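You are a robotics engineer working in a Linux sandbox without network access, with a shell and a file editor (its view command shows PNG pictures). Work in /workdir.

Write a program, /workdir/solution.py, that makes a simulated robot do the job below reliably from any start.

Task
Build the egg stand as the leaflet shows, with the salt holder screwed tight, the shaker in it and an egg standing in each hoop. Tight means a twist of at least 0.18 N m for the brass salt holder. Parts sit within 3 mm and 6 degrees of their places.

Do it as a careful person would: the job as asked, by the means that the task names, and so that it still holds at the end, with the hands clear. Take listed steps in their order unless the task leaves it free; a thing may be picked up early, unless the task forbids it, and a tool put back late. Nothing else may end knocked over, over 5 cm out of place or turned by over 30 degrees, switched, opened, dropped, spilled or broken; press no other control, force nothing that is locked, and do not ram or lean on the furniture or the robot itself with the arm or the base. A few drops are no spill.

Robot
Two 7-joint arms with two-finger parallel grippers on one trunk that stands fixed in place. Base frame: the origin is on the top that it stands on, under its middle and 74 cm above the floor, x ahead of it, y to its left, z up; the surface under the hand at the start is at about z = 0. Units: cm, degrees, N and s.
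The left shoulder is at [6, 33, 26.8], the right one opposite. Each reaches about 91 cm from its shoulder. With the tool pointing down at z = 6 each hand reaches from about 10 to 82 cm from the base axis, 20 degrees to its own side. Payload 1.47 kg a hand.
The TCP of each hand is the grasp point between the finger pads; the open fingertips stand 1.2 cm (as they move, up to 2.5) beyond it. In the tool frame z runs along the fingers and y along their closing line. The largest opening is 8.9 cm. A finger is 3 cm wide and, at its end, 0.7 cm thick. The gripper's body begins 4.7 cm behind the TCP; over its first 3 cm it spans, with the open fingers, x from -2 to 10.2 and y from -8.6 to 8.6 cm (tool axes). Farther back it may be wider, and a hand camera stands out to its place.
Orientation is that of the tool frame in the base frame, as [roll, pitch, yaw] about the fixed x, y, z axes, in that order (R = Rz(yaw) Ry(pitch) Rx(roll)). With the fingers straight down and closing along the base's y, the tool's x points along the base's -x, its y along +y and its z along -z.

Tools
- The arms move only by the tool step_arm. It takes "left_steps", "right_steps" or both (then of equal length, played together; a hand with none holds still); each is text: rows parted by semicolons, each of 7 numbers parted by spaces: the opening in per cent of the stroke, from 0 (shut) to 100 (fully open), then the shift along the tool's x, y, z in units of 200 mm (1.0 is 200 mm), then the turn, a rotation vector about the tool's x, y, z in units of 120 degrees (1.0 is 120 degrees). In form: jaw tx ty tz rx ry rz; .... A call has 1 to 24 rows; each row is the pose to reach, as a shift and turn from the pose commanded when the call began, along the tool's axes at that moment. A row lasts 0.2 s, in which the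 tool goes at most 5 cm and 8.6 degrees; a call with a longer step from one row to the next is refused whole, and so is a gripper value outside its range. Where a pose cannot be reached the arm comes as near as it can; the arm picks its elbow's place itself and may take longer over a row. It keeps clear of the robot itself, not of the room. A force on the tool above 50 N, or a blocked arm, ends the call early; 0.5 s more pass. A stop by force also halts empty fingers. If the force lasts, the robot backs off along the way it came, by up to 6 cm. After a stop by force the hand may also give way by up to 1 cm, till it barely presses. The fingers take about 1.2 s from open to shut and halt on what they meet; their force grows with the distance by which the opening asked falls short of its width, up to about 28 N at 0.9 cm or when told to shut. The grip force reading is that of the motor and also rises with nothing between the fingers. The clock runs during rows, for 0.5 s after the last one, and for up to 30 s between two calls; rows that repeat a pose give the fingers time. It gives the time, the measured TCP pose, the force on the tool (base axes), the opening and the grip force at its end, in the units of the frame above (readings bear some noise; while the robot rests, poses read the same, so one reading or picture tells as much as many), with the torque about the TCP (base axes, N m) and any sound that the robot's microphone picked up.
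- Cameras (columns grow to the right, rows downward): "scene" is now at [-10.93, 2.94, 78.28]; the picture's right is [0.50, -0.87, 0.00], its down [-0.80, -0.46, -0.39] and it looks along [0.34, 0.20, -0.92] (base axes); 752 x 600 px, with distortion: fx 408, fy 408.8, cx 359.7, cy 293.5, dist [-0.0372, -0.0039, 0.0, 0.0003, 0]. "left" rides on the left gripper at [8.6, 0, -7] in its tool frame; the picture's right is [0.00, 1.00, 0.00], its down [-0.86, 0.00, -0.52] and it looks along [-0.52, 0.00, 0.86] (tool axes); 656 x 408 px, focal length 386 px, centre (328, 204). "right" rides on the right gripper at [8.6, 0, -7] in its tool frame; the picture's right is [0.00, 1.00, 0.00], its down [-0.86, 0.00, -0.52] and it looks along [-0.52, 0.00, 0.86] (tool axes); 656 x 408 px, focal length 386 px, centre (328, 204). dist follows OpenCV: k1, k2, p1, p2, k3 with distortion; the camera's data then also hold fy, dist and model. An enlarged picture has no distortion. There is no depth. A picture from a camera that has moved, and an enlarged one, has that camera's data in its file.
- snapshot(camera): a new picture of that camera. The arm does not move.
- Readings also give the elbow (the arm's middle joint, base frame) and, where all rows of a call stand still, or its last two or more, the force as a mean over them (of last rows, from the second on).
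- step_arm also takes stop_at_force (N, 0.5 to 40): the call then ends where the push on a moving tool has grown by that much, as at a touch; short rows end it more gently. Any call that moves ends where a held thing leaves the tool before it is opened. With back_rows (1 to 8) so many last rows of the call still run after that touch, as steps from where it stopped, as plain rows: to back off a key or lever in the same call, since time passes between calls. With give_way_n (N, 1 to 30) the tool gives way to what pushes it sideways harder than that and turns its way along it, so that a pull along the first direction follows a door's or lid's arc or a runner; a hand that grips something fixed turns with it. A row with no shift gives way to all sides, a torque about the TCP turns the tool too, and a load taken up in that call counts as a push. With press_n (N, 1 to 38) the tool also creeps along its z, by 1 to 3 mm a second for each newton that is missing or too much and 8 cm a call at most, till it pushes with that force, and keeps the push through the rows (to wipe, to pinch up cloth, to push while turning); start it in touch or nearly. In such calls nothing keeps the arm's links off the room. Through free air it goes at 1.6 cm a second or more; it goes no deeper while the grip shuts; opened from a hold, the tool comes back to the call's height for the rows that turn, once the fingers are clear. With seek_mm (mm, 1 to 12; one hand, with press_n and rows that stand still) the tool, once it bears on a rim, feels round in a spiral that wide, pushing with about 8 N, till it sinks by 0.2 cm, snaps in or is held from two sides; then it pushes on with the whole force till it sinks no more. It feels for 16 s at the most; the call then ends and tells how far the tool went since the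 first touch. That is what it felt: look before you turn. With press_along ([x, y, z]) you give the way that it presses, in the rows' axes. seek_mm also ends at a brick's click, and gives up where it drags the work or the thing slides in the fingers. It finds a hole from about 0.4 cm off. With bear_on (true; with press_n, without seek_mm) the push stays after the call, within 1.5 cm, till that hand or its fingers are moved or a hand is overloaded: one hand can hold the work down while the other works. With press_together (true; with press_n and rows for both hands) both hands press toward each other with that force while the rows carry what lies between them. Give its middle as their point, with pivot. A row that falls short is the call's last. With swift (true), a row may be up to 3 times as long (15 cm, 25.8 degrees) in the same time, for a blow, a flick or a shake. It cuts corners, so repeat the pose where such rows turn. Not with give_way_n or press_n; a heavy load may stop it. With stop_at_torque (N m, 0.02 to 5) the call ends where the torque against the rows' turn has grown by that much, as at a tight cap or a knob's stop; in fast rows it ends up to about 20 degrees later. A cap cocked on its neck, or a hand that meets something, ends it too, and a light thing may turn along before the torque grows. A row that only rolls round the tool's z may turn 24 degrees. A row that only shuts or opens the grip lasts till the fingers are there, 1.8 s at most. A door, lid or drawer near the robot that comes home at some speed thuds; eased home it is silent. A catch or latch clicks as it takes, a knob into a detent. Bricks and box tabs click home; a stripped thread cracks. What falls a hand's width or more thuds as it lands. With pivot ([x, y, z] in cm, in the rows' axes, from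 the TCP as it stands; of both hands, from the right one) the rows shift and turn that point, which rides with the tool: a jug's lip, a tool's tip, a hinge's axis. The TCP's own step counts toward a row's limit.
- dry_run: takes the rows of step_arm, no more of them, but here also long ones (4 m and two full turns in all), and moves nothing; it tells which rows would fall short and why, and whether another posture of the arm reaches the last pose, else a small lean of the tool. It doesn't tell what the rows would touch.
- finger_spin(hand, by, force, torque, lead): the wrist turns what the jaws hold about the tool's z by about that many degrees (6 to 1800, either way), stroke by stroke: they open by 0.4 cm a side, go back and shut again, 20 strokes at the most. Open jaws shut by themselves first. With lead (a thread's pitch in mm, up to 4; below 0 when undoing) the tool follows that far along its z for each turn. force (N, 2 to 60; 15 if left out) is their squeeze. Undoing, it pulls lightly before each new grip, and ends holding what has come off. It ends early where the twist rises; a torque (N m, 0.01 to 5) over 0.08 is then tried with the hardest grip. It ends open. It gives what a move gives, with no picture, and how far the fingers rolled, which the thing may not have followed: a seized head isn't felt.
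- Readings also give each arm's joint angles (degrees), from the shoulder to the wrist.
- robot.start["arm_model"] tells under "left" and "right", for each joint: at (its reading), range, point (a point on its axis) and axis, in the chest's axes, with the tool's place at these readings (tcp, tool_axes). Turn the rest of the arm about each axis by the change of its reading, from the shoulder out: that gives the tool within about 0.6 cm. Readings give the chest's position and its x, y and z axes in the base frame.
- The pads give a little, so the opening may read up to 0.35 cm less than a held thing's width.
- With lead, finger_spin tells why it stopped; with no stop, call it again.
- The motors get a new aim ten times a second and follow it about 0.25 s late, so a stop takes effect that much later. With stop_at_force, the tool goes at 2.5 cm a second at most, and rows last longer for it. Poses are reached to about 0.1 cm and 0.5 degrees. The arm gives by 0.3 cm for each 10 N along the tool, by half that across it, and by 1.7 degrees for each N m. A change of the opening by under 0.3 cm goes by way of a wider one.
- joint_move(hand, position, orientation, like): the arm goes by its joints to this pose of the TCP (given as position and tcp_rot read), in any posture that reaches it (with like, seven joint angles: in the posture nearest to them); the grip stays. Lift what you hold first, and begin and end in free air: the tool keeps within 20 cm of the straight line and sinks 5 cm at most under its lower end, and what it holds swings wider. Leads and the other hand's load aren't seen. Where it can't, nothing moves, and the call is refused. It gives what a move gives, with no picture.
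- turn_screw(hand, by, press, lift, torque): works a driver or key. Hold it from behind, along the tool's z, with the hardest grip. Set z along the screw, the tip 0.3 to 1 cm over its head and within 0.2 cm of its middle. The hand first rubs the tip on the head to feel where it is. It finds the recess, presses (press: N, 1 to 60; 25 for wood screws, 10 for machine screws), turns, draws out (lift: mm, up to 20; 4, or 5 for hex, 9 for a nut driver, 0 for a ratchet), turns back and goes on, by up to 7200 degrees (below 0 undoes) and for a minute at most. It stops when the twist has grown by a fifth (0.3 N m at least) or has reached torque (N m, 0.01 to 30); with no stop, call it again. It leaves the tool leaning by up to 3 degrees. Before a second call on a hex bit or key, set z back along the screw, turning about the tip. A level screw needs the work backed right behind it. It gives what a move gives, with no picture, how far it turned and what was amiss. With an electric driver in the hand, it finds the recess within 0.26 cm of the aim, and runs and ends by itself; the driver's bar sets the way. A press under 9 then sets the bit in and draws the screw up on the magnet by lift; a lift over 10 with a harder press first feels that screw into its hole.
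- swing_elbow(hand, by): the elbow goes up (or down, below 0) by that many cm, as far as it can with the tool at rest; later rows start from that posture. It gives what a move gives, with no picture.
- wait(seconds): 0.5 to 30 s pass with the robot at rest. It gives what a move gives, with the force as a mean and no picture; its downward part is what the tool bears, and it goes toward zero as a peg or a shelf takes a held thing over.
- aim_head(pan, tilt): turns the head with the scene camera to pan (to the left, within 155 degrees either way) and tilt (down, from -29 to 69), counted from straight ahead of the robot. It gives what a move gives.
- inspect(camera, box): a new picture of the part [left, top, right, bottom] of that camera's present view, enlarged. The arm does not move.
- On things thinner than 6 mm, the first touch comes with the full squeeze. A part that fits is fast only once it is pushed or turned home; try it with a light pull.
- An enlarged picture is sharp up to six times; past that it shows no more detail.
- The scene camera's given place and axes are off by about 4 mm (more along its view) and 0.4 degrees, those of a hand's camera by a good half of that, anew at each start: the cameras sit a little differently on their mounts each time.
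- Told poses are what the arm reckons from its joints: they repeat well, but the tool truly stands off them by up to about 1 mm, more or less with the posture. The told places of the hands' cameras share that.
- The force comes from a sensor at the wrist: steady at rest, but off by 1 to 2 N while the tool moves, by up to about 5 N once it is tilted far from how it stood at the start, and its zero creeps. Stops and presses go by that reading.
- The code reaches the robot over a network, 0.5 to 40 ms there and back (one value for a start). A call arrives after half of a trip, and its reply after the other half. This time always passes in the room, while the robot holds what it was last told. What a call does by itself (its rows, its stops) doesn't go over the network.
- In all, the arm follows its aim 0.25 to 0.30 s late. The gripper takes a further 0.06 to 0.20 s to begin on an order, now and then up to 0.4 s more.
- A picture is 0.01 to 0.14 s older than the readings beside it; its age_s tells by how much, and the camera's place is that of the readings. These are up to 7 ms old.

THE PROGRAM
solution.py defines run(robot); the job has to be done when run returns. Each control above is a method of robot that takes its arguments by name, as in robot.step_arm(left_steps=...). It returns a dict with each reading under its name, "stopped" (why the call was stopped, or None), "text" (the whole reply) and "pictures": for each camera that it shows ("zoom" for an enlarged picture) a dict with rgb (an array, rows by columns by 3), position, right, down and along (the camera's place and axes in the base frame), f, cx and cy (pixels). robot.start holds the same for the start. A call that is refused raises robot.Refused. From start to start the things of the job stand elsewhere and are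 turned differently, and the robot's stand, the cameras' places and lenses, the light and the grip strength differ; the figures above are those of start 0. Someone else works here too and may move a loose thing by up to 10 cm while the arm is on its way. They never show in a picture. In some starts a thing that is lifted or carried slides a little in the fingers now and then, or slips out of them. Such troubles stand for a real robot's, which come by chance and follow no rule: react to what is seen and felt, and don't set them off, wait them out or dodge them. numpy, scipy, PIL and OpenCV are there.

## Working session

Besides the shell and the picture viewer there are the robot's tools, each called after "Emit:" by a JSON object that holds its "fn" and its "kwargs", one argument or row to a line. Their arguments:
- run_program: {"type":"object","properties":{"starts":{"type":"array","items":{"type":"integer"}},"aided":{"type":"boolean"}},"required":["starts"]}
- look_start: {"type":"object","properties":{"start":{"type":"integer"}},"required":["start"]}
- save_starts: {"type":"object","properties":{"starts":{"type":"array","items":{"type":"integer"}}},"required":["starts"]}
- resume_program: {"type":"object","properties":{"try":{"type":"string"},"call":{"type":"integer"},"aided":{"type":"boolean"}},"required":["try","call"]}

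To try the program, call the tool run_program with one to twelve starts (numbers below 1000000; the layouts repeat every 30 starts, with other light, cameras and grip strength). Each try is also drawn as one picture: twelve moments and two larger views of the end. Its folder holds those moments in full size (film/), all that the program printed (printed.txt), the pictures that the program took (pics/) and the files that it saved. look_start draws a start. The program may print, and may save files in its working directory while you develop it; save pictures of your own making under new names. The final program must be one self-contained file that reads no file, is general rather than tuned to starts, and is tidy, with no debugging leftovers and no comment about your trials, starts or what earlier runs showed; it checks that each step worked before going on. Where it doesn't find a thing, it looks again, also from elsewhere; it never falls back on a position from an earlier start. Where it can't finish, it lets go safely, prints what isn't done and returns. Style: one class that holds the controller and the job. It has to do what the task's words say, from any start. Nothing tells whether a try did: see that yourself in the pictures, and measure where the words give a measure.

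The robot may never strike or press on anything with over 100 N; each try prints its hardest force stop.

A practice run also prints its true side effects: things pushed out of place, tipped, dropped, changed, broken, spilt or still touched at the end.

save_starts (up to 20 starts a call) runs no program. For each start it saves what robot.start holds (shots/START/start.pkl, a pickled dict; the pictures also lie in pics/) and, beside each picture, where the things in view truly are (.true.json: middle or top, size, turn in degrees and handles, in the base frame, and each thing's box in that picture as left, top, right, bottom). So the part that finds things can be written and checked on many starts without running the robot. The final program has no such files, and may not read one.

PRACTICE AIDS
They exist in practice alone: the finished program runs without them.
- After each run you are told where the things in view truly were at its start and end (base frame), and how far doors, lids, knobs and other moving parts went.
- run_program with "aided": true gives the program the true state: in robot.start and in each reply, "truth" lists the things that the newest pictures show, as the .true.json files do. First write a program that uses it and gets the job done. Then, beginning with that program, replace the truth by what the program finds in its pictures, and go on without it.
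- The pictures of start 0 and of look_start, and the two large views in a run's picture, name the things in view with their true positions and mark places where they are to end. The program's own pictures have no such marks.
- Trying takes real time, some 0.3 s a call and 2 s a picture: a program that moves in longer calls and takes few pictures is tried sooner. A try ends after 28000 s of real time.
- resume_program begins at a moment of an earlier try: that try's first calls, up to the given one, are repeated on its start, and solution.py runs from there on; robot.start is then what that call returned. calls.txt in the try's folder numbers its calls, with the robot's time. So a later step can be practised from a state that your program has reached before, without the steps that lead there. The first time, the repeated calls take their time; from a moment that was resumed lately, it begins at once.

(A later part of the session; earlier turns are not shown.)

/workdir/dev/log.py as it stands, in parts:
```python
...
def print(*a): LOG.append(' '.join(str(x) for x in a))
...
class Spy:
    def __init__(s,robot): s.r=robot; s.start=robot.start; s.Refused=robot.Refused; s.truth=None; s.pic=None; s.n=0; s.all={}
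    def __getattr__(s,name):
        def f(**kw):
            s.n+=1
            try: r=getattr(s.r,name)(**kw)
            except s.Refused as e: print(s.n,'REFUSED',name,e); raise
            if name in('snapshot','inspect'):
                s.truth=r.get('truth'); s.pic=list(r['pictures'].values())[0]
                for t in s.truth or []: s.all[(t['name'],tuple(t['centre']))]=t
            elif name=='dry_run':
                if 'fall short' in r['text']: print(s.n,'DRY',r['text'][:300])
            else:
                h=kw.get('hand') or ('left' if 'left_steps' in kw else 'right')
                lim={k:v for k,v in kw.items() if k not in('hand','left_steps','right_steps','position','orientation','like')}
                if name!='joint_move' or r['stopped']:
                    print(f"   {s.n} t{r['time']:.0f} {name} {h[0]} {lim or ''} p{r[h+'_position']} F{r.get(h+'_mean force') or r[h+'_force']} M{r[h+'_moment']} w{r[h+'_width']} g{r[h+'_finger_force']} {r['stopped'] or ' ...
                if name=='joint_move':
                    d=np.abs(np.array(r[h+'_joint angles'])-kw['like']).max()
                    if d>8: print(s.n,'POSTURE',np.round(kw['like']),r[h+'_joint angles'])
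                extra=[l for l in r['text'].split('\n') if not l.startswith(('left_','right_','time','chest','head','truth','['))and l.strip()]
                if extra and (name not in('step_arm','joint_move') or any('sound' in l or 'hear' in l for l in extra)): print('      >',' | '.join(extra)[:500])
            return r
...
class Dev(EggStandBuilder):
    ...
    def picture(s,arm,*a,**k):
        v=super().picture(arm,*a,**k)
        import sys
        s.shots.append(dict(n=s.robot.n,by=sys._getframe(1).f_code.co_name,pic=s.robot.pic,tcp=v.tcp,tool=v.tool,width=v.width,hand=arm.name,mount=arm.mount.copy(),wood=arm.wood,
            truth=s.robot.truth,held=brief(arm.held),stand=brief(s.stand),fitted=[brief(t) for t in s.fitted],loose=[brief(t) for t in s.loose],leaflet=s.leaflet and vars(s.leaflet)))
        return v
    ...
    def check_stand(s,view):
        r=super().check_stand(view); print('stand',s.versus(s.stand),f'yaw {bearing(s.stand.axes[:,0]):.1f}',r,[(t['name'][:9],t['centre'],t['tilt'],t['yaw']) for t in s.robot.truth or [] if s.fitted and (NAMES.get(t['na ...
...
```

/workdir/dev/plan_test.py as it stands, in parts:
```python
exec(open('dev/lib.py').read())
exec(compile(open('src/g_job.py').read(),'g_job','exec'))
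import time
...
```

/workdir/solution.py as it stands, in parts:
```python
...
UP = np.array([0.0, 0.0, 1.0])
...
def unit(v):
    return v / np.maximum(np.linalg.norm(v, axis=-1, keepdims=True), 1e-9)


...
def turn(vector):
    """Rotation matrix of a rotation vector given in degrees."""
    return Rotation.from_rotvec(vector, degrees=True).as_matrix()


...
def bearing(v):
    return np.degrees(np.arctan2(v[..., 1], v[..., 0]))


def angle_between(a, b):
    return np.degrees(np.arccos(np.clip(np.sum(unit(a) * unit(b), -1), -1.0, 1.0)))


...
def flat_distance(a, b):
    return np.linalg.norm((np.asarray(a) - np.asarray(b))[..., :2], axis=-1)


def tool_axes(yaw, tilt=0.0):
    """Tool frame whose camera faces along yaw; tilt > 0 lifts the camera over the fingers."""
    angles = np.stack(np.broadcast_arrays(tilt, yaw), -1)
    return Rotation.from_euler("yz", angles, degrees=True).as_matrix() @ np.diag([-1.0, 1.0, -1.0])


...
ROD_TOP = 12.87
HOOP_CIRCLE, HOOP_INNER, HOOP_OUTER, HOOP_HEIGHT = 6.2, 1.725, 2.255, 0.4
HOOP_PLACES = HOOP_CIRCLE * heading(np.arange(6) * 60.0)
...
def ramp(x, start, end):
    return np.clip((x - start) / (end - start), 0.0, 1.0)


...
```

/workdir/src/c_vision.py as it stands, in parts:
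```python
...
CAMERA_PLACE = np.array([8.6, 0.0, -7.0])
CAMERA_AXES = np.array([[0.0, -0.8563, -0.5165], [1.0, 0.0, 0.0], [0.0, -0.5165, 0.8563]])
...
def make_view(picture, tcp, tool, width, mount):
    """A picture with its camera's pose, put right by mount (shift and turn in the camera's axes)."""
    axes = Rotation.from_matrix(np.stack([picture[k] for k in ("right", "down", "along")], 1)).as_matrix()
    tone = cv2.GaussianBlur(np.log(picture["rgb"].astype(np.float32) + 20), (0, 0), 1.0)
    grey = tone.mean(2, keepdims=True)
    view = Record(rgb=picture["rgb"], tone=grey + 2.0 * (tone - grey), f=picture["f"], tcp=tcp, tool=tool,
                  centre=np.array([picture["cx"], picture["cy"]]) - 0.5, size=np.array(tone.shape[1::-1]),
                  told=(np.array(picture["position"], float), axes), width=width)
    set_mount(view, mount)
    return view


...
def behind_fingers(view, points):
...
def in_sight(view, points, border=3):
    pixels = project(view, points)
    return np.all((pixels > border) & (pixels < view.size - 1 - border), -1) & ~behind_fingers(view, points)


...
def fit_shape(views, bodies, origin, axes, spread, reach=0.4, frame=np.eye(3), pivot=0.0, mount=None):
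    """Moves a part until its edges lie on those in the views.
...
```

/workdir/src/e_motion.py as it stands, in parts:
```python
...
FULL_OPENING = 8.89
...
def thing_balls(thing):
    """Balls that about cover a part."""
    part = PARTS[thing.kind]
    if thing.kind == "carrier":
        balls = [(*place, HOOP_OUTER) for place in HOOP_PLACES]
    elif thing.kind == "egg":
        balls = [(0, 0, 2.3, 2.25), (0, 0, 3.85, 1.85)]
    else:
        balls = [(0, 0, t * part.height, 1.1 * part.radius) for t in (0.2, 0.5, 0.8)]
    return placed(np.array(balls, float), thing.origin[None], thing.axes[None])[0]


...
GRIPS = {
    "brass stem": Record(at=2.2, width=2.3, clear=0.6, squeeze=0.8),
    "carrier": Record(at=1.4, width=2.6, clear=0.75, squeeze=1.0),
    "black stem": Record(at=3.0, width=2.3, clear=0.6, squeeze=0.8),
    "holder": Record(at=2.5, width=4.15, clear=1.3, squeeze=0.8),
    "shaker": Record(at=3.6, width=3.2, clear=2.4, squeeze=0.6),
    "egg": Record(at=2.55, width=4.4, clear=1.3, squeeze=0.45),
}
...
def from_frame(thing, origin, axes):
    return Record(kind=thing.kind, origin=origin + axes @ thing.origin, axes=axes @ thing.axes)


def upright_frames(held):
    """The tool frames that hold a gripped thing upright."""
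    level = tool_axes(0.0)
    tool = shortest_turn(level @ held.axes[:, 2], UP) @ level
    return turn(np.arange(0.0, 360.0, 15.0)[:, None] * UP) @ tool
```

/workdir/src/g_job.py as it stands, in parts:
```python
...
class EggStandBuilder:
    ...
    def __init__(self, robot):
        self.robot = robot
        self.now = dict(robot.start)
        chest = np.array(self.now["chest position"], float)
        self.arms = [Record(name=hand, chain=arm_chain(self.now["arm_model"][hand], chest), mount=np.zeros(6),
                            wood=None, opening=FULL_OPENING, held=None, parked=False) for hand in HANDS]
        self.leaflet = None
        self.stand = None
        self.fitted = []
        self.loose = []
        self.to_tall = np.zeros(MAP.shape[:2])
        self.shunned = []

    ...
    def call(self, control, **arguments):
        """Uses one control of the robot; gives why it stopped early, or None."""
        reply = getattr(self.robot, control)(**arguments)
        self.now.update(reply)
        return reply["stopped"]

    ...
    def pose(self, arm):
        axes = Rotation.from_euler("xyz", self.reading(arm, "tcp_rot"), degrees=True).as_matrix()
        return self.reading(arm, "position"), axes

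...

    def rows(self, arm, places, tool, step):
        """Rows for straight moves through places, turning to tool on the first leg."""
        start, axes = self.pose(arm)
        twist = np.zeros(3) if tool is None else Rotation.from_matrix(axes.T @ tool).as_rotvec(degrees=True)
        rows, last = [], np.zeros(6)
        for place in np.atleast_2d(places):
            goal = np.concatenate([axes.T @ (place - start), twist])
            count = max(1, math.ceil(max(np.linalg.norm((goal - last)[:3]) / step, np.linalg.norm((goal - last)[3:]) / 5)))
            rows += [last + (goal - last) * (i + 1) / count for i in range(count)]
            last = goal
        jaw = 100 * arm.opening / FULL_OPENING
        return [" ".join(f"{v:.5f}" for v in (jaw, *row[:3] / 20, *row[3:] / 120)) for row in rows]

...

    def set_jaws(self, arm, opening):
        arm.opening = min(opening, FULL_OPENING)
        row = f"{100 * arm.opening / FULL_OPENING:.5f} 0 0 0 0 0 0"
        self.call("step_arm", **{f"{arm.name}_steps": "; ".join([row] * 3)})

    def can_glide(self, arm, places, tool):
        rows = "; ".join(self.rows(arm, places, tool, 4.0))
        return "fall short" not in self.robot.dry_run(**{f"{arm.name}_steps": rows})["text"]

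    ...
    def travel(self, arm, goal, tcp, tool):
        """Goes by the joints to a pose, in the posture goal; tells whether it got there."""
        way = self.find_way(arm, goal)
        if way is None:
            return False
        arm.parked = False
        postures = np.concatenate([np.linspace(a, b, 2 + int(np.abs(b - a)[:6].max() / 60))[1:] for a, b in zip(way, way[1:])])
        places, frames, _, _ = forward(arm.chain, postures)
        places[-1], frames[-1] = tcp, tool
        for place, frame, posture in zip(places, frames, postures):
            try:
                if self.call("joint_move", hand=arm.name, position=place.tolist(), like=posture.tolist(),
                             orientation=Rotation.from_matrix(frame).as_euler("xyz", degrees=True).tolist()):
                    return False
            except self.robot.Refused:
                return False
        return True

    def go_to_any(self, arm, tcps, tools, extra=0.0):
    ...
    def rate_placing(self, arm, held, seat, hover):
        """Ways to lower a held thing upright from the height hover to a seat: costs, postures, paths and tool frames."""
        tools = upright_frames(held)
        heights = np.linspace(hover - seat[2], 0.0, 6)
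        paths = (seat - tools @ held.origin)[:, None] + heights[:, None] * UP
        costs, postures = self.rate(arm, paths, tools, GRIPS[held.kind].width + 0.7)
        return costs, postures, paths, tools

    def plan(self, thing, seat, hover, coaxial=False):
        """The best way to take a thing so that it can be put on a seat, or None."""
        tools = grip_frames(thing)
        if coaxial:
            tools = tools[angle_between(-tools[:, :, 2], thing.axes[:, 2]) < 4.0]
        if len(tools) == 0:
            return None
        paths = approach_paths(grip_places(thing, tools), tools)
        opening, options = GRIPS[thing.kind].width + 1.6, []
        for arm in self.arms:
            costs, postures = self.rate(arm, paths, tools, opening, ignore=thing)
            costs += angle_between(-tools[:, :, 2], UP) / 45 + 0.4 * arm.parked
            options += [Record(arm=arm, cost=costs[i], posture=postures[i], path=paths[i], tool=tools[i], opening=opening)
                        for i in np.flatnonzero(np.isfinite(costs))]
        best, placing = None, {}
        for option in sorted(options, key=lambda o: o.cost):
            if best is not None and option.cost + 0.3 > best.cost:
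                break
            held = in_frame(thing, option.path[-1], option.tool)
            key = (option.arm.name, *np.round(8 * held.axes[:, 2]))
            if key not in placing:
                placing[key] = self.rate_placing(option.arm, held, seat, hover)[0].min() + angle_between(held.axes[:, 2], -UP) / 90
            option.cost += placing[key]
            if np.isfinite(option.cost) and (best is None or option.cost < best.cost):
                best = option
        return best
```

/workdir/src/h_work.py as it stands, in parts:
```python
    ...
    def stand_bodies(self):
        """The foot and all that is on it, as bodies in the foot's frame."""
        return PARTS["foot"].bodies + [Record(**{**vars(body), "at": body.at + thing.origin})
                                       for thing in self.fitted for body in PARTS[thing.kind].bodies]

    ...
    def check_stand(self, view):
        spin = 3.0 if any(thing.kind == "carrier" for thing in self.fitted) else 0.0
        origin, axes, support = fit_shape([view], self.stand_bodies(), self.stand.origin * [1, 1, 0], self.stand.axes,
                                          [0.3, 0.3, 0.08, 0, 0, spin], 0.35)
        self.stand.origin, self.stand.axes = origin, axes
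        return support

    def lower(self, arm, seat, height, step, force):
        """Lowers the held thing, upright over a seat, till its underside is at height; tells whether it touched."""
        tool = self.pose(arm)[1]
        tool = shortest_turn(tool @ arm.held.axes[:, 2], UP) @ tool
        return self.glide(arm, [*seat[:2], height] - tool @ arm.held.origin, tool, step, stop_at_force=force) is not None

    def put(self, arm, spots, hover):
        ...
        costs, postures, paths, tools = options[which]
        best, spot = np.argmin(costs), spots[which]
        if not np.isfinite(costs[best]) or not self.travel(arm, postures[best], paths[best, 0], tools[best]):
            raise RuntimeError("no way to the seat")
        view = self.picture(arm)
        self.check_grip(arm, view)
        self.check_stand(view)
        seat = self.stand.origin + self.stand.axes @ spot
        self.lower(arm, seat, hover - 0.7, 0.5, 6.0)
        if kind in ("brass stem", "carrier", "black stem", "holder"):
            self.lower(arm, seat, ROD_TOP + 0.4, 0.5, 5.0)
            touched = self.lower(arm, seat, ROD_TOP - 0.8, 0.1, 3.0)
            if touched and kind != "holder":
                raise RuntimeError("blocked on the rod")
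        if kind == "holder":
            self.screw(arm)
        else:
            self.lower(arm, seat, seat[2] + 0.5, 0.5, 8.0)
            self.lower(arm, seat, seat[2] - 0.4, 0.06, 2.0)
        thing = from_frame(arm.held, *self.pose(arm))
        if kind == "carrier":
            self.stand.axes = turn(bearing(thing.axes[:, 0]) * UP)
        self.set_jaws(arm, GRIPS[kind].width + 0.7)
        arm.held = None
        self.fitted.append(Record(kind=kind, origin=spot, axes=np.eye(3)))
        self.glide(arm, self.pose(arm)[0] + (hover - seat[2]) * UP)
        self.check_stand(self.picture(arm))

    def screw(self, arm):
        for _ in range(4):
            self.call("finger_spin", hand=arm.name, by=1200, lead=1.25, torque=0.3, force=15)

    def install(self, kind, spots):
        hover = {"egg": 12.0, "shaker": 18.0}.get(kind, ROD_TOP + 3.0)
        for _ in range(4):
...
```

```bash
cd /workdir && cut -c1-100 runs/011_start11/log.txt
```

```text
   1 t1 step_arm l  p[36.48, 28.42, 39.98] F[0.1, 0.2, -0.2] M[-0.03, 0.01, 0.0] w8.88 g0.1 
   2 t2 step_arm r  p[38.94, -4.2, 40.02] F[0.3, 0.1, -0.2] M[-0.01, 0.04, 0.01] w8.88 g0.1 
3 POSTURE [-17.  -6.   2.  95.   0.  91. -25.] [-8.5, -5.4, -5.6, 94.6, -0.4, 90.8, -24.2]
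jm err [-0.06 -0.04 -0.04] [-0.06 -0.12 -0.05] t 9.7 [25.7, -25.6, -0.5, 130.3, 18.8, 98.4, -140.9]
(0, 0, 0) n3 h0 {} err [-0.04  0.01 -0.01] [-0.23 -0.16  0.05] t 10.9 [25.7, -25.7, -0.7, 130.3, 18.
(0, 0, -4) n2 h0 {} err [ 0.    0.   -0.06] [-0.14  0.17 -0.05] t 11.9 [25.9, -24.5, -0.5, 136.0, 18
(0, 0, 0) n5 h0 {} err [ 0.01  0.01 -0.03] [-0.08 -0.02 -0.05] t 13.4 [25.9, -24.7, -0.5, 136.0, 18.
(0, 0, -1.5) n3 h0 {'stop_at_force': 5} err [0.02 0.01 0.02] [-0.11  0.07 -0.05] t 14.6 [26.0, -24.0
(0, 0, -1) n10 h0 {'stop_at_force': 5} err [0.05 0.02 0.02] [-0.17 -0.04  0.  ] t 17.1 [26.0, -23.5,
(0, 0, -1) n2 h6 {} err [0.01 0.02 0.  ] [-0.08 -0.02 -0.05] t 19.3 [26.1, -23.1, -0.3, 140.5, 19.1,
(0, 0, 2) n2 h0 {} err [-0.01  0.03  0.  ] [-0.14 -0.14  0.1 ] t 20.3 [26.1, -24.2, -0.5, 138.1, 18.
(0, 0, -2) n2 h0 {} err [-0.05  0.    0.  ] [-0.11  0.07 -0.05] t 21.2 [26.3, -23.1, -0.4, 140.5, 19
(0.05, 0, 0) n1 h0 {} err [0. 0. 0.] [-0.08 -0.02 -0.05] t 22.0 [26.2, -23.0, -0.4, 140.4, 19.1, 86.
(0.05, 0, 0) n1 h0 {} err [-0.06  0.    0.01] [-0.08 -0.02 -0.05] t 22.8 [26.2, -23.0, -0.4, 140.4, 
(0.1, 0, 0) n1 h0 {} err [-0.03  0.01 -0.01] [-0.17 -0.04  0.  ] t 23.5 [26.2, -22.8, -0.5, 140.2, 1
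(-0.05, 0, 0) n1 h0 {} err [ 0.02  0.01 -0.01] [-0.08 -0.02 -0.05] t 24.3 [26.2, -22.8, -0.5, 140.2,
(-0.05, 0, 0) n1 h0 {} err [-0.02  0.   -0.01] [-0.08 -0.02 -0.05] t 25.0 [26.2, -23.0, -0.4, 140.4,
(-0.1, 0, 0) n1 h0 {} err [-0.03  0.    0.  ] [-0.08 -0.02 -0.05] t 25.8 [26.3, -23.2, -0.4, 140.5, 
(-0.2, 0, 0) n1 h0 {} err [ 0.04  0.   -0.01] [-0.08 -0.02 -0.05] t 26.6 [26.3, -23.4, -0.3, 140.7, 
(0.4, 0, 0) n1 h0 {} err [-0.05  0.   -0.03] [-0.08 -0.02 -0.05] t 27.3 [26.2, -22.8, -0.5, 140.2, 1
(0, 0.05, 0) n1 h0 {} err [-0.05 -0.06 -0.03] [-0.08 -0.02 -0.05] t 28.1 [26.2, -22.8, -0.5, 140.2, 
(0, 0.05, 0) n1 h0 {} err [-0.07 -0.   -0.01] [-0.08 -0.02 -0.05] t 28.8 [26.2, -22.9, -0.6, 140.3, 
(0, 0.1, 0) n1 h0 {} err [-0.06 -0.01 -0.04] [-0.08 -0.02 -0.05] t 29.6 [26.1, -23.0, -0.7, 140.4, 1
(0, -0.05, 0) n1 h0 {} err [-0.06  0.03 -0.04] [-0.08 -0.02 -0.05] t 30.4 [26.1, -23.0, -0.7, 140.4,
(0, -0.05, 0) n1 h0 {} err [-0.05  0.   -0.03] [-0.08 -0.02 -0.05] t 31.1 [26.2, -22.9, -0.6, 140.3,
(0, -0.1, 0) n1 h0 {} err [-0.06 -0.02 -0.06] [-0.08 -0.02 -0.05] t 31.9 [26.3, -22.8, -0.5, 140.3, 
(0, -0.2, 0) n1 h0 {} err [-0.05 -0.03 -0.05] [-0.08 -0.02 -0.05] t 32.6 [26.4, -22.6, -0.3, 140.1, 
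(0, 0.4, 0) n1 h0 {} err [-0.05  0.01 -0.03] [-0.17 -0.04  0.  ] t 33.4 [26.2, -23.0, -0.7, 140.4, 1
(0, 0, -1) n4 h0 {} err [-0.05 -0.03 -0.01] [-0.08 -0.02 -0.05] t 34.8 [26.2, -22.3, -0.6, 141.5, 19
(3, 0, 0) n2 h0 {} err [-0.03 -0.02 -0.06] [-0.11  0.07 -0.05] t 35.7 [25.5, -16.6, -1.9, 136.6, 17.
(-3, 0, 0) n2 h0 {} err [-0.06 -0.   -0.06] [-0.17 -0.04  0.  ] t 36.7 [26.3, -22.5, -0.8, 141.7, 18
(0, 0, -1) n4 h0 {} err [-0.03  0.01 -0.03] [-0.11  0.07 -0.05] t 38.0 [26.4, -21.7, -0.8, 142.7, 19
(0, 0, -1) n4 h0 {} err [-0.03  0.03  0.  ] [-0.08 -0.02 -0.05] t 39.4 [26.5, -21.0, -0.7, 143.8, 19
(0, 0, -0.3) n4 h0 {} err [-0.04  0.02 -0.03] [-0.08 -0.02 -0.05] t 40.8 [26.5, -20.7, -0.7, 144.1, 
jm err [-0.02 -0.06  0.01] [-0.08 -0.12 -0.1 ] t 44.0 [52.9, 2.6, 8.3, 102.1, -0.5, 75.2, -18.9]
(0, 0, 0) n3 h0 {} err [-0.01 -0.04  0.01] [-0.08 -0.12 -0.2 ] t 45.2 [52.8, 2.5, 8.2, 102.2, -0.4, 
(0, 0, -4) n2 h0 {} err [ 0.   -0.01 -0.04] [-0.08 -0.12 -0.2 ] t 46.1 [52.6, 3.2, 8.5, 108.0, -0.6,
(0, 0, 0) n5 h0 {} err [-0.01  0.   -0.01] [-0.08 -0.12 -0.2 ] t 47.7 [52.6, 3.1, 8.5, 108.1, -0.6, 
(0, 0, -1.5) n3 h0 {'stop_at_force': 5} err [-0.01 -0.02 -0.01] [-0.08 -0.12 -0.2 ] t 48.9 [52.5, 3.
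(0, 0, -1) n10 h0 {'stop_at_force': 5} err [-0.02 -0.04  0.03] [-0.08 -0.12 -0.2 ] t 51.4 [52.5, 4.0
(0, 0, -1) n2 h6 {} err [-0.01 -0.02  0.07] [-0.08 -0.12 -0.2 ] t 53.6 [52.4, 4.4, 8.7, 112.2, -0.8,
(0, 0, 2) n2 h0 {} err [-0.02  0.    0.01] [-0.18 -0.13 -0.2 ] t 54.5 [52.2, 3.5, 8.9, 110.0, -0.7, 
(0, 0, -2) n2 h0 {} err [-0.03  0.   -0.04] [-0.08 -0.12 -0.2 ] t 55.5 [52.1, 4.5, 9.0, 112.3, -0.9,
(0.05, 0, 0) n1 h0 {} err [ 0.01  0.   -0.04] [-0.08 -0.12 -0.2 ] t 56.3 [52.1, 4.5, 9.0, 112.3, -0.
(0.05, 0, 0) n1 h0 {} err [-0.05 -0.01 -0.04] [-0.08 -0.12 -0.2 ] t 57.0 [52.1, 4.5, 9.0, 112.3, -0.
(0.1, 0, 0) n1 h0 {} err [-0.01  0.03 -0.01] [-0.08 -0.12 -0.2 ] t 57.8 [52.0, 4.6, 8.9, 112.1, -0.9
(-0.05, 0, 0) n1 h0 {} err [ 0.02  0.02 -0.02] [-0.08 -0.12 -0.2 ] t 58.6 [52.0, 4.6, 8.9, 112.2, -0
(-0.05, 0, 0) n1 h0 {} err [ 0.08  0.02 -0.01] [-0.08 -0.12 -0.2 ] t 59.3 [52.0, 4.6, 8.9, 112.2, -0
(-0.1, 0, 0) n1 h0 {} err [ 0.04  0.   -0.04] [-0.08 -0.12 -0.2 ] t 60.1 [52.1, 4.5, 9.0, 112.3, -0.
(-0.2, 0, 0) n1 h0 {} err [ 0.02 -0.01 -0.03] [-0.08 -0.12 -0.2 ] t 60.8 [52.2, 4.3, 9.1, 112.5, -0.
(0.4, 0, 0) n1 h0 {} err [-0.02 -0.02 -0.02] [-0.08 -0.12 -0.2 ] t 61.6 [52.0, 4.7, 9.0, 112.0, -0.9
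(0, 0.05, 0) n1 h0 {} err [-0.02  0.   -0.03] [-0.08 -0.12 -0.2 ] t 62.4 [51.9, 4.5, 8.9, 112.3, -0.
(0, 0.05, 0) n1 h0 {} err [-0.02 -0.04 -0.03] [-0.08 -0.12 -0.2 ] t 63.1 [51.9, 4.5, 8.9, 112.2, -0.
(0, 0.1, 0) n1 h0 {} err [-0.01 -0.   -0.05] [-0.08 -0.12 -0.2 ] t 63.9 [51.9, 4.4, 8.9, 112.5, -0.8
(0, -0.05, 0) n1 h0 {} err [-0.01  0.04 -0.04] [-0.08 -0.12 -0.2 ] t 64.7 [51.9, 4.4, 8.9, 112.4, -0
(0, -0.05, 0) n1 h0 {} err [-0.02 -0.04 -0.02] [-0.08 -0.12 -0.2 ] t 65.4 [51.9, 4.5, 9.0, 112.2, -0
(0, -0.1, 0) n1 h0 {} err [-0.02 -0.05 -0.03] [-0.08 -0.12 -0.2 ] t 66.2 [52.0, 4.7, 9.0, 112.0, -0.
(0, -0.2, 0) n1 h0 {} err [-0.01  0.03 -0.03] [-0.08 -0.12 -0.2 ] t 66.9 [52.0, 5.0, 9.0, 111.7, -1.
(0, 0.4, 0) n1 h0 {} err [ 0.   -0.05 -0.03] [-0.18 -0.13 -0.2 ] t 67.7 [51.9, 4.4, 9.0, 112.4, -0.8
(0, 0, -1) n4 h0 {} err [ 0.   -0.01  0.01] [-0.08 -0.12 -0.2 ] t 69.0 [51.8, 4.8, 9.0, 113.5, -0.9,
(3, 0, 0) n2 h0 {} err [ 0.01 -0.    0.02] [-0.1  -0.02 -0.2 ] t 70.0 [50.1, 7.8, 7.9, 109.8, -1.2, 
(-3, 0, 0) n2 h0 {} err [-0.   -0.    0.05] [-0.08 -0.12 -0.1 ] t 71.0 [51.4, 4.9, 9.4, 113.4, -1.0,
(0, 0, -1) n4 h0 {} err [-0.   -0.   -0.07] [ 0.1   0.02 -0.1 ] t 72.3 [51.4, 5.6, 9.5, 114.4, -1.1,
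(0, 0, -1) n4 h0 {} err [-0.01 -0.02  0.02] [ 0.  -0.  -0.1] t 73.7 [51.3, 6.1, 9.5, 115.3, -1.2, 58
(0, 0, -0.3) n4 h0 {} err [0.02 0.01 0.03] [ 0.  -0.  -0.1] t 75.1 [51.3, 6.3, 9.5, 115.6, -1.3, 58.
end t 75.1 cpu 0.750465006
```

```bash
cd /workdir && python3 - <<'E'
s=open('src/c_vision.py').read()
s=s.replace("told=(np.array(picture[\"position\"], float), axes), width=width)","told=(np.array(picture[\"position\"], float), axes), width=width, blocked_by=())")
s=s.replace('''    return np.all((pixels > border) & (pixels < view.size - 1 - border), -1) & ~behind_fingers(view, points)
''','''    shown = np.all((pixels > border) & (pixels < view.size - 1 - border), -1) & ~behind_fingers(view, points)
    for *centre, radius in view.blocked_by:
        way, to_ball = points - view.eye, np.array(centre) - view.eye
        nearest = np.clip(way @ to_ball / np.sum(way ** 2, -1), 0.0, 1.0)
        shown &= np.linalg.norm(way * nearest[..., None] - to_ball, axis=-1) > radius
    return shown


def past(view, balls):
    """The same view, without what lies behind some balls."""
    return Record(**{**vars(view), "blocked_by": balls})
''')
open('src/c_vision.py','w').write(s)

s=open('src/e_motion.py').read()
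s=s.replace("balls = [(*place, HOOP_OUTER) for place in HOOP_PLACES]","balls = [(*place, HOOP_OUTER) for place in HOOP_PLACES] + [(0, 0, 0.9, 1.6)]")
s=s.replace('''def upright_frames(held):
    """The tool frames that hold a gripped thing upright."""
    level = tool_axes(0.0)
''','''def aimed_shift(tcps, tools, target):
    """The level shift, of 5 cm at most, that brings a target to the middle of the hand camera's view."""
    eyes, along = tcps + tools @ CAMERA_PLACE, tools @ CAMERA_AXES[:, 2]
    shift = target - eyes - along * (target[2] - eyes[:, 2:]) / np.minimum(along[:, 2:], -0.1)
    return unit(shift * [1, 1, 0]) * np.minimum(flat_distance(shift, np.zeros(3)), 5.0)[:, None]


def upright_frames(held, yaw):
    """The tool frames that hold a gripped thing upright."""
    level = tool_axes(yaw)
''')
s=s.replace('"brass stem": Record(at=2.2, width=2.3,','"brass stem": Record(at=2.2, width=2.4,').replace('"black stem": Record(at=3.0, width=2.3,','"black stem": Record(at=3.0, width=2.4,').replace('width=4.15','width=4.1').replace('at=2.55, width=4.4','at=2.65, width=4.4')
open('src/e_motion.py','w').write(s)

s=open('src/g_job.py').read()
s=s.replace("wood=None, opening=FULL_OPENING, held=None, parked=False)","wood=None, opening=FULL_OPENING, aim=None, held=None, parked=False)")
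i=s.index('    def rows(self'); j=s.index('    def set_jaws')
s=s[:i]+'''    def aim(self, arm):
        """The pose last commanded, or the measured one where the arm did not get there."""
        tcp, tool = self.pose(arm)
        if arm.aim is None or np.linalg.norm(arm.aim[0] - tcp) > 0.5 or np.trace(arm.aim[1].T @ tool) < 2.998:
            arm.aim = (tcp, tool)
        return arm.aim

    def rows(self, arm, places, tool, step):
        """Rows for straight moves through places, turning to tool on the first leg; and the pose of each."""
        start, axes = self.aim(arm)
        twist = np.zeros(3) if tool is None else Rotation.from_matrix(axes.T @ tool).as_rotvec(degrees=True)
        rows = [np.zeros(6)]
        for place in np.atleast_2d(places):
            leg = np.concatenate([axes.T @ (place - start), twist]) - rows[-1]
            count = max(1, math.ceil(max(np.linalg.norm(leg[:3]) / step, np.linalg.norm(leg[3:]) / 5)))
            rows += list(rows[-1] + np.linspace(0, leg, count + 1)[1:])
        jaw = 100 * arm.opening / FULL_OPENING
        texts = [" ".join(f"{v:.6f}" for v in (jaw, *row[:3] / 20, *row[3:] / 120)) for row in rows[1:]]
        return texts, [(start + axes @ row[:3], axes @ turn(row[3:])) for row in rows[1:]]

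    def glide(self, arm, places, tool=None, step=2.0, **limits):
        """Moves in straight lines through places; gives why it stopped early, or None."""
        for place in np.atleast_2d(places):
            while True:
                rows, poses = self.rows(arm, place, tool, step)
                stopped = self.call("step_arm", **{f"{arm.name}_steps": "; ".join(rows[:24])}, **limits)
                arm.aim = None if stopped else poses[:24][-1]
                if stopped or np.linalg.norm(self.pose(arm)[0] - arm.aim[0]) > 1.0:
                    return stopped or "fell short"
                if len(rows) <= 24:
                    break
        return None

'''+s[j:]
s=s.replace('rows = "; ".join(self.rows(arm, places, tool, 4.0))','rows = "; ".join(self.rows(arm, places, tool, 4.0)[0])')
s=s.replace('''            except self.robot.Refused:
                return False
        return True''','''            except self.robot.Refused:
                return False
            arm.aim = (place, frame)
        return True''')
s=s.replace('''        tools = upright_frames(held)
        heights = np.linspace(hover - seat[2], 0.0, 6)
        paths = (seat - tools @ held.origin)[:, None] + heights[:, None] * UP
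''','''        tools = upright_frames(held, bearing(self.stand.axes[:, 0]))
        paths = (seat - tools @ held.origin)[:, None] + np.linspace(hover - seat[2], 0.0, 6)[:, None] * UP
        target = [*seat[:2], ROD_TOP - 1.0 if hover > ROD_TOP + 2 else seat[2]]
        paths = np.concatenate([(paths[:, 0] + aimed_shift(paths[:, 0], tools, np.array(target)))[:, None], paths], 1)
''')
s=s.replace("costs += angle_between(-tools[:, :, 2], UP) / 45 + 0.4 * arm.parked","costs += angle_between(-tools[:, :, 2], UP) / 30 + ramp(tools[:, 2, 0], 0.0, -0.5) / 2 + 0.4 * arm.parked")
open('src/g_job.py','w').write(s)

s=open('src/h_work.py').read()
s=s.replace('''        origin, axes, support = fit_shape([view], self.stand_bodies()''','''        if view.arm.held is not None:
            view = past(view, thing_balls(from_frame(view.arm.held, view.tcp, view.tool)))
        origin, axes, support = fit_shape([view], self.stand_bodies()''')
s=s.replace("        tool = self.pose(arm)[1]\n        tool = shortest","        tool = self.aim(arm)[1]\n        tool = shortest")
s=s.replace("self.lower(arm, seat, hover - 0.7, 0.5, 6.0)","self.lower(arm, seat, hover, 1.0, 6.0)")
s=s.replace("touched = self.lower(arm, seat, ROD_TOP - 0.8, 0.1, 3.0)","touched = self.lower(arm, seat, ROD_TOP - 0.8, 0.1, 6.0 if kind != 'holder' else 3.0)")
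s=s.replace("self.glide(arm, self.pose(arm)[0] + (hover - seat[2]) * UP)","self.glide(arm, [self.pose(arm)[0] + (hover - seat[2]) * UP, paths[best, 0] + 2 * UP])")
s=s.replace('''            self.call("finger_spin", hand=arm.name, by=1200, lead=1.25, torque=0.3, force=15)
''','''            self.call("finger_spin", hand=arm.name, by=1200, lead=1.25, torque=0.3, force=15)
            self.check_stand(self.picture(arm))
        arm.aim = None
''')
open('src/h_work.py','w').write(s)
s=open('dev/log.py').read()
s=s.replace("except s.Refused as e: print(s.n,'REFUSED',name,e); raise","except s.Refused as e: print(s.n,'REFUSED',name,e,np.round(kw.get('like',0)),np.round(kw.get('position',0)),'from',s.last.get(kw.get('hand','left')+'_joint angles'),s.last.get(kw.get('hand','left')+'_position')); raise\n            s.last.update(r)")
s=s.replace("s.all={}","s.all={}; s.last=dict(robot.start)")
s=s.replace("if d>8: print(s.n,'POSTURE'","if d>8 and abs(kw['like'][1])>8: print(s.n,'POSTURE'")
s=s.replace("{r['stopped'] or ''}\")","{(r['stopped'] or '')[:95]}\")")
open('dev/log.py','w').write(s)
E
cat src/*.py dev/log.py > solution.py && python3 -c "import solution" && echo ok
```

```text
ok
```

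Emit:
{"fn": "run_program", "kwargs": {
  "starts": [11,22],
  "aided": true
}}

```text
start 11: the program ran to its end; ended at 503 s after 227 calls; force stops 0; side effects: none; picture: runs/012_start11/film.png
truly, at the start (base frame, cm): egg stand foot middle [38.4, 5.2, 6.5], turned -172.0 degrees; short brass stem middle [14.3, -17.9, 1.7], turned 173.0 degrees; egg carrier middle [38.7, -16.4, 0.9], turned 59.0 degrees; long black stem middle [20.2, -2.2, 2.3], turned 25.0 degrees; blue salt shaker middle [14.1, 4.4, 3.2], turned 147.0 degrees; boiled egg middle [46.9, 41.1, 2.9], turned -27.0 degrees; boiled egg middle [9.1, 15.0, 2.9], turned 34.0 degrees; boiled egg middle [16.5, 20.5, 2.9], turned -81.0 degrees; boiled egg middle [42.1, 21.8, 2.9], turned 76.0 degrees; boiled egg middle [51.5, 32.9, 2.9], turned -133.0 degrees; boiled egg middle [31.7, 21.0, 2.9], turned 69.0 degrees; brass salt holder middle [21.8, 13.1, 1.8], turned 121.0 degrees; egg stand leaflet middle [61.9, 7.0, 13.3], turned -90.0 degrees; pulp egg flat middle [32.0, 33.0, 0.9], turned -90.0 degrees; yellow scrap tray middle [43.0, -36.0, 1.3], turned -90.0 degrees
truly, at the end (base frame, cm): egg stand foot middle [38.4, 5.4, 6.5], turned 175.0 degrees; short brass stem middle [38.3, 5.4, 3.9], turned 160.0 degrees; egg carrier middle [38.8, -16.2, 0.9], turned 55.0 degrees; long black stem middle [38.3, 5.4, 7.9], turned 31.0 degrees; blue salt shaker middle [38.4, 5.4, 16.8], turned -155.0 degrees; boiled egg middle [14.9, -10.4, 2.2], turned -9.0 degrees; boiled egg middle [43.8, 27.6, 2.2], turned 124.0 degrees; boiled egg middle [32.7, 23.1, 2.2], turned -108.0 degrees; boiled egg middle [39.1, 23.4, 2.2], turned 91.0 degrees; boiled egg middle [51.5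, 32.9, 2.9], turned -133.0 degrees; boiled egg middle [26.2, 24.5, 2.2], turned 91.0 degrees; brass salt holder middle [38.4, 5.4, 13.8], turned 138.0 degrees; pulp egg flat middle [32.0, 33.0, 0.9], turned -90.0 degrees; egg stand leaflet middle [61.9, 7.0, 13.3], turned -90.0 degrees

start 22: the program ran to its end; ended at 569 s after 285 calls; force stops 0; side effects: none; picture: runs/012_start22/film.png
truly, at the start (base frame, cm): egg stand foot middle [35.0, -14.2, 6.5], turned -85.0 degrees; short brass stem middle [28.2, -0.1, 1.7], turned -91.0 degrees; egg carrier middle [38.6, -35.5, 0.9], turned -30.0 degrees; long black stem middle [48.1, -14.4, 2.3], turned 104.0 degrees; blue salt shaker middle [24.1, -5.2, 3.2], turned -96.0 degrees; boiled egg middle [16.6, -10.6, 2.9], turned -172.0 degrees; boiled egg middle [23.8, 5.3, 2.9], turned -14.0 degrees; boiled egg middle [46.4, -4.2, 2.9], turned -177.0 degrees; boiled egg middle [9.6, -3.3, 2.9], turned 152.0 degrees; boiled egg middle [37.0, 21.0, 3.2], turned -9.0 degrees; boiled egg middle [38.5, 1.3, 2.9], turned 58.0 degrees; brass salt holder middle [16.4, -17.3, 1.8], turned -155.0 degrees; egg stand leaflet middle [61.2, -11.6, 13.3], turned -91.0 degrees; pulp egg flat middle [32.3, 15.6, 0.9], turned -101.0 degrees
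truly, at the end (base frame, cm): egg stand foot middle [35.0, -14.1, 6.5], turned -87.0 degrees; short brass stem middle [35.0, -14.1, 3.9], turned -84.0 degrees; egg carrier middle [35.1, -14.1, 6.5], turned 21.0 degrees; long black stem middle [35.0, -14.1, 9.7], turned 102.0 degrees; blue salt shaker middle [35.1, -14.1, 16.8], turned -84.0 degrees; boiled egg middle [30.2, -10.3, 7.7], turned -174.0 degrees; boiled egg middle [36.1, -8.0, 7.7], turned 23.0 degrees; boiled egg middle [34.1, -20.3, 7.7], turned -156.0 degrees; boiled egg middle [40.8, -11.9, 7.7], turned -171.0 degrees; boiled egg middle [29.3, -16.3, 7.7], turned -153.0 degrees; boiled egg middle [39.9, -18.0, 7.7], turned 169.0 degrees; brass salt holder middle [35.0, -14.1, 13.8], turned -160.0 degrees; peg board middle [26.0, -88.5, 1.0], turned -90.0 degrees; new red seal middle [25.0, -59.0, 0.4], turned -90.0 degrees; worn brown seal middle [33.0, -59.0, 0.4], turned -90.0 degrees
```

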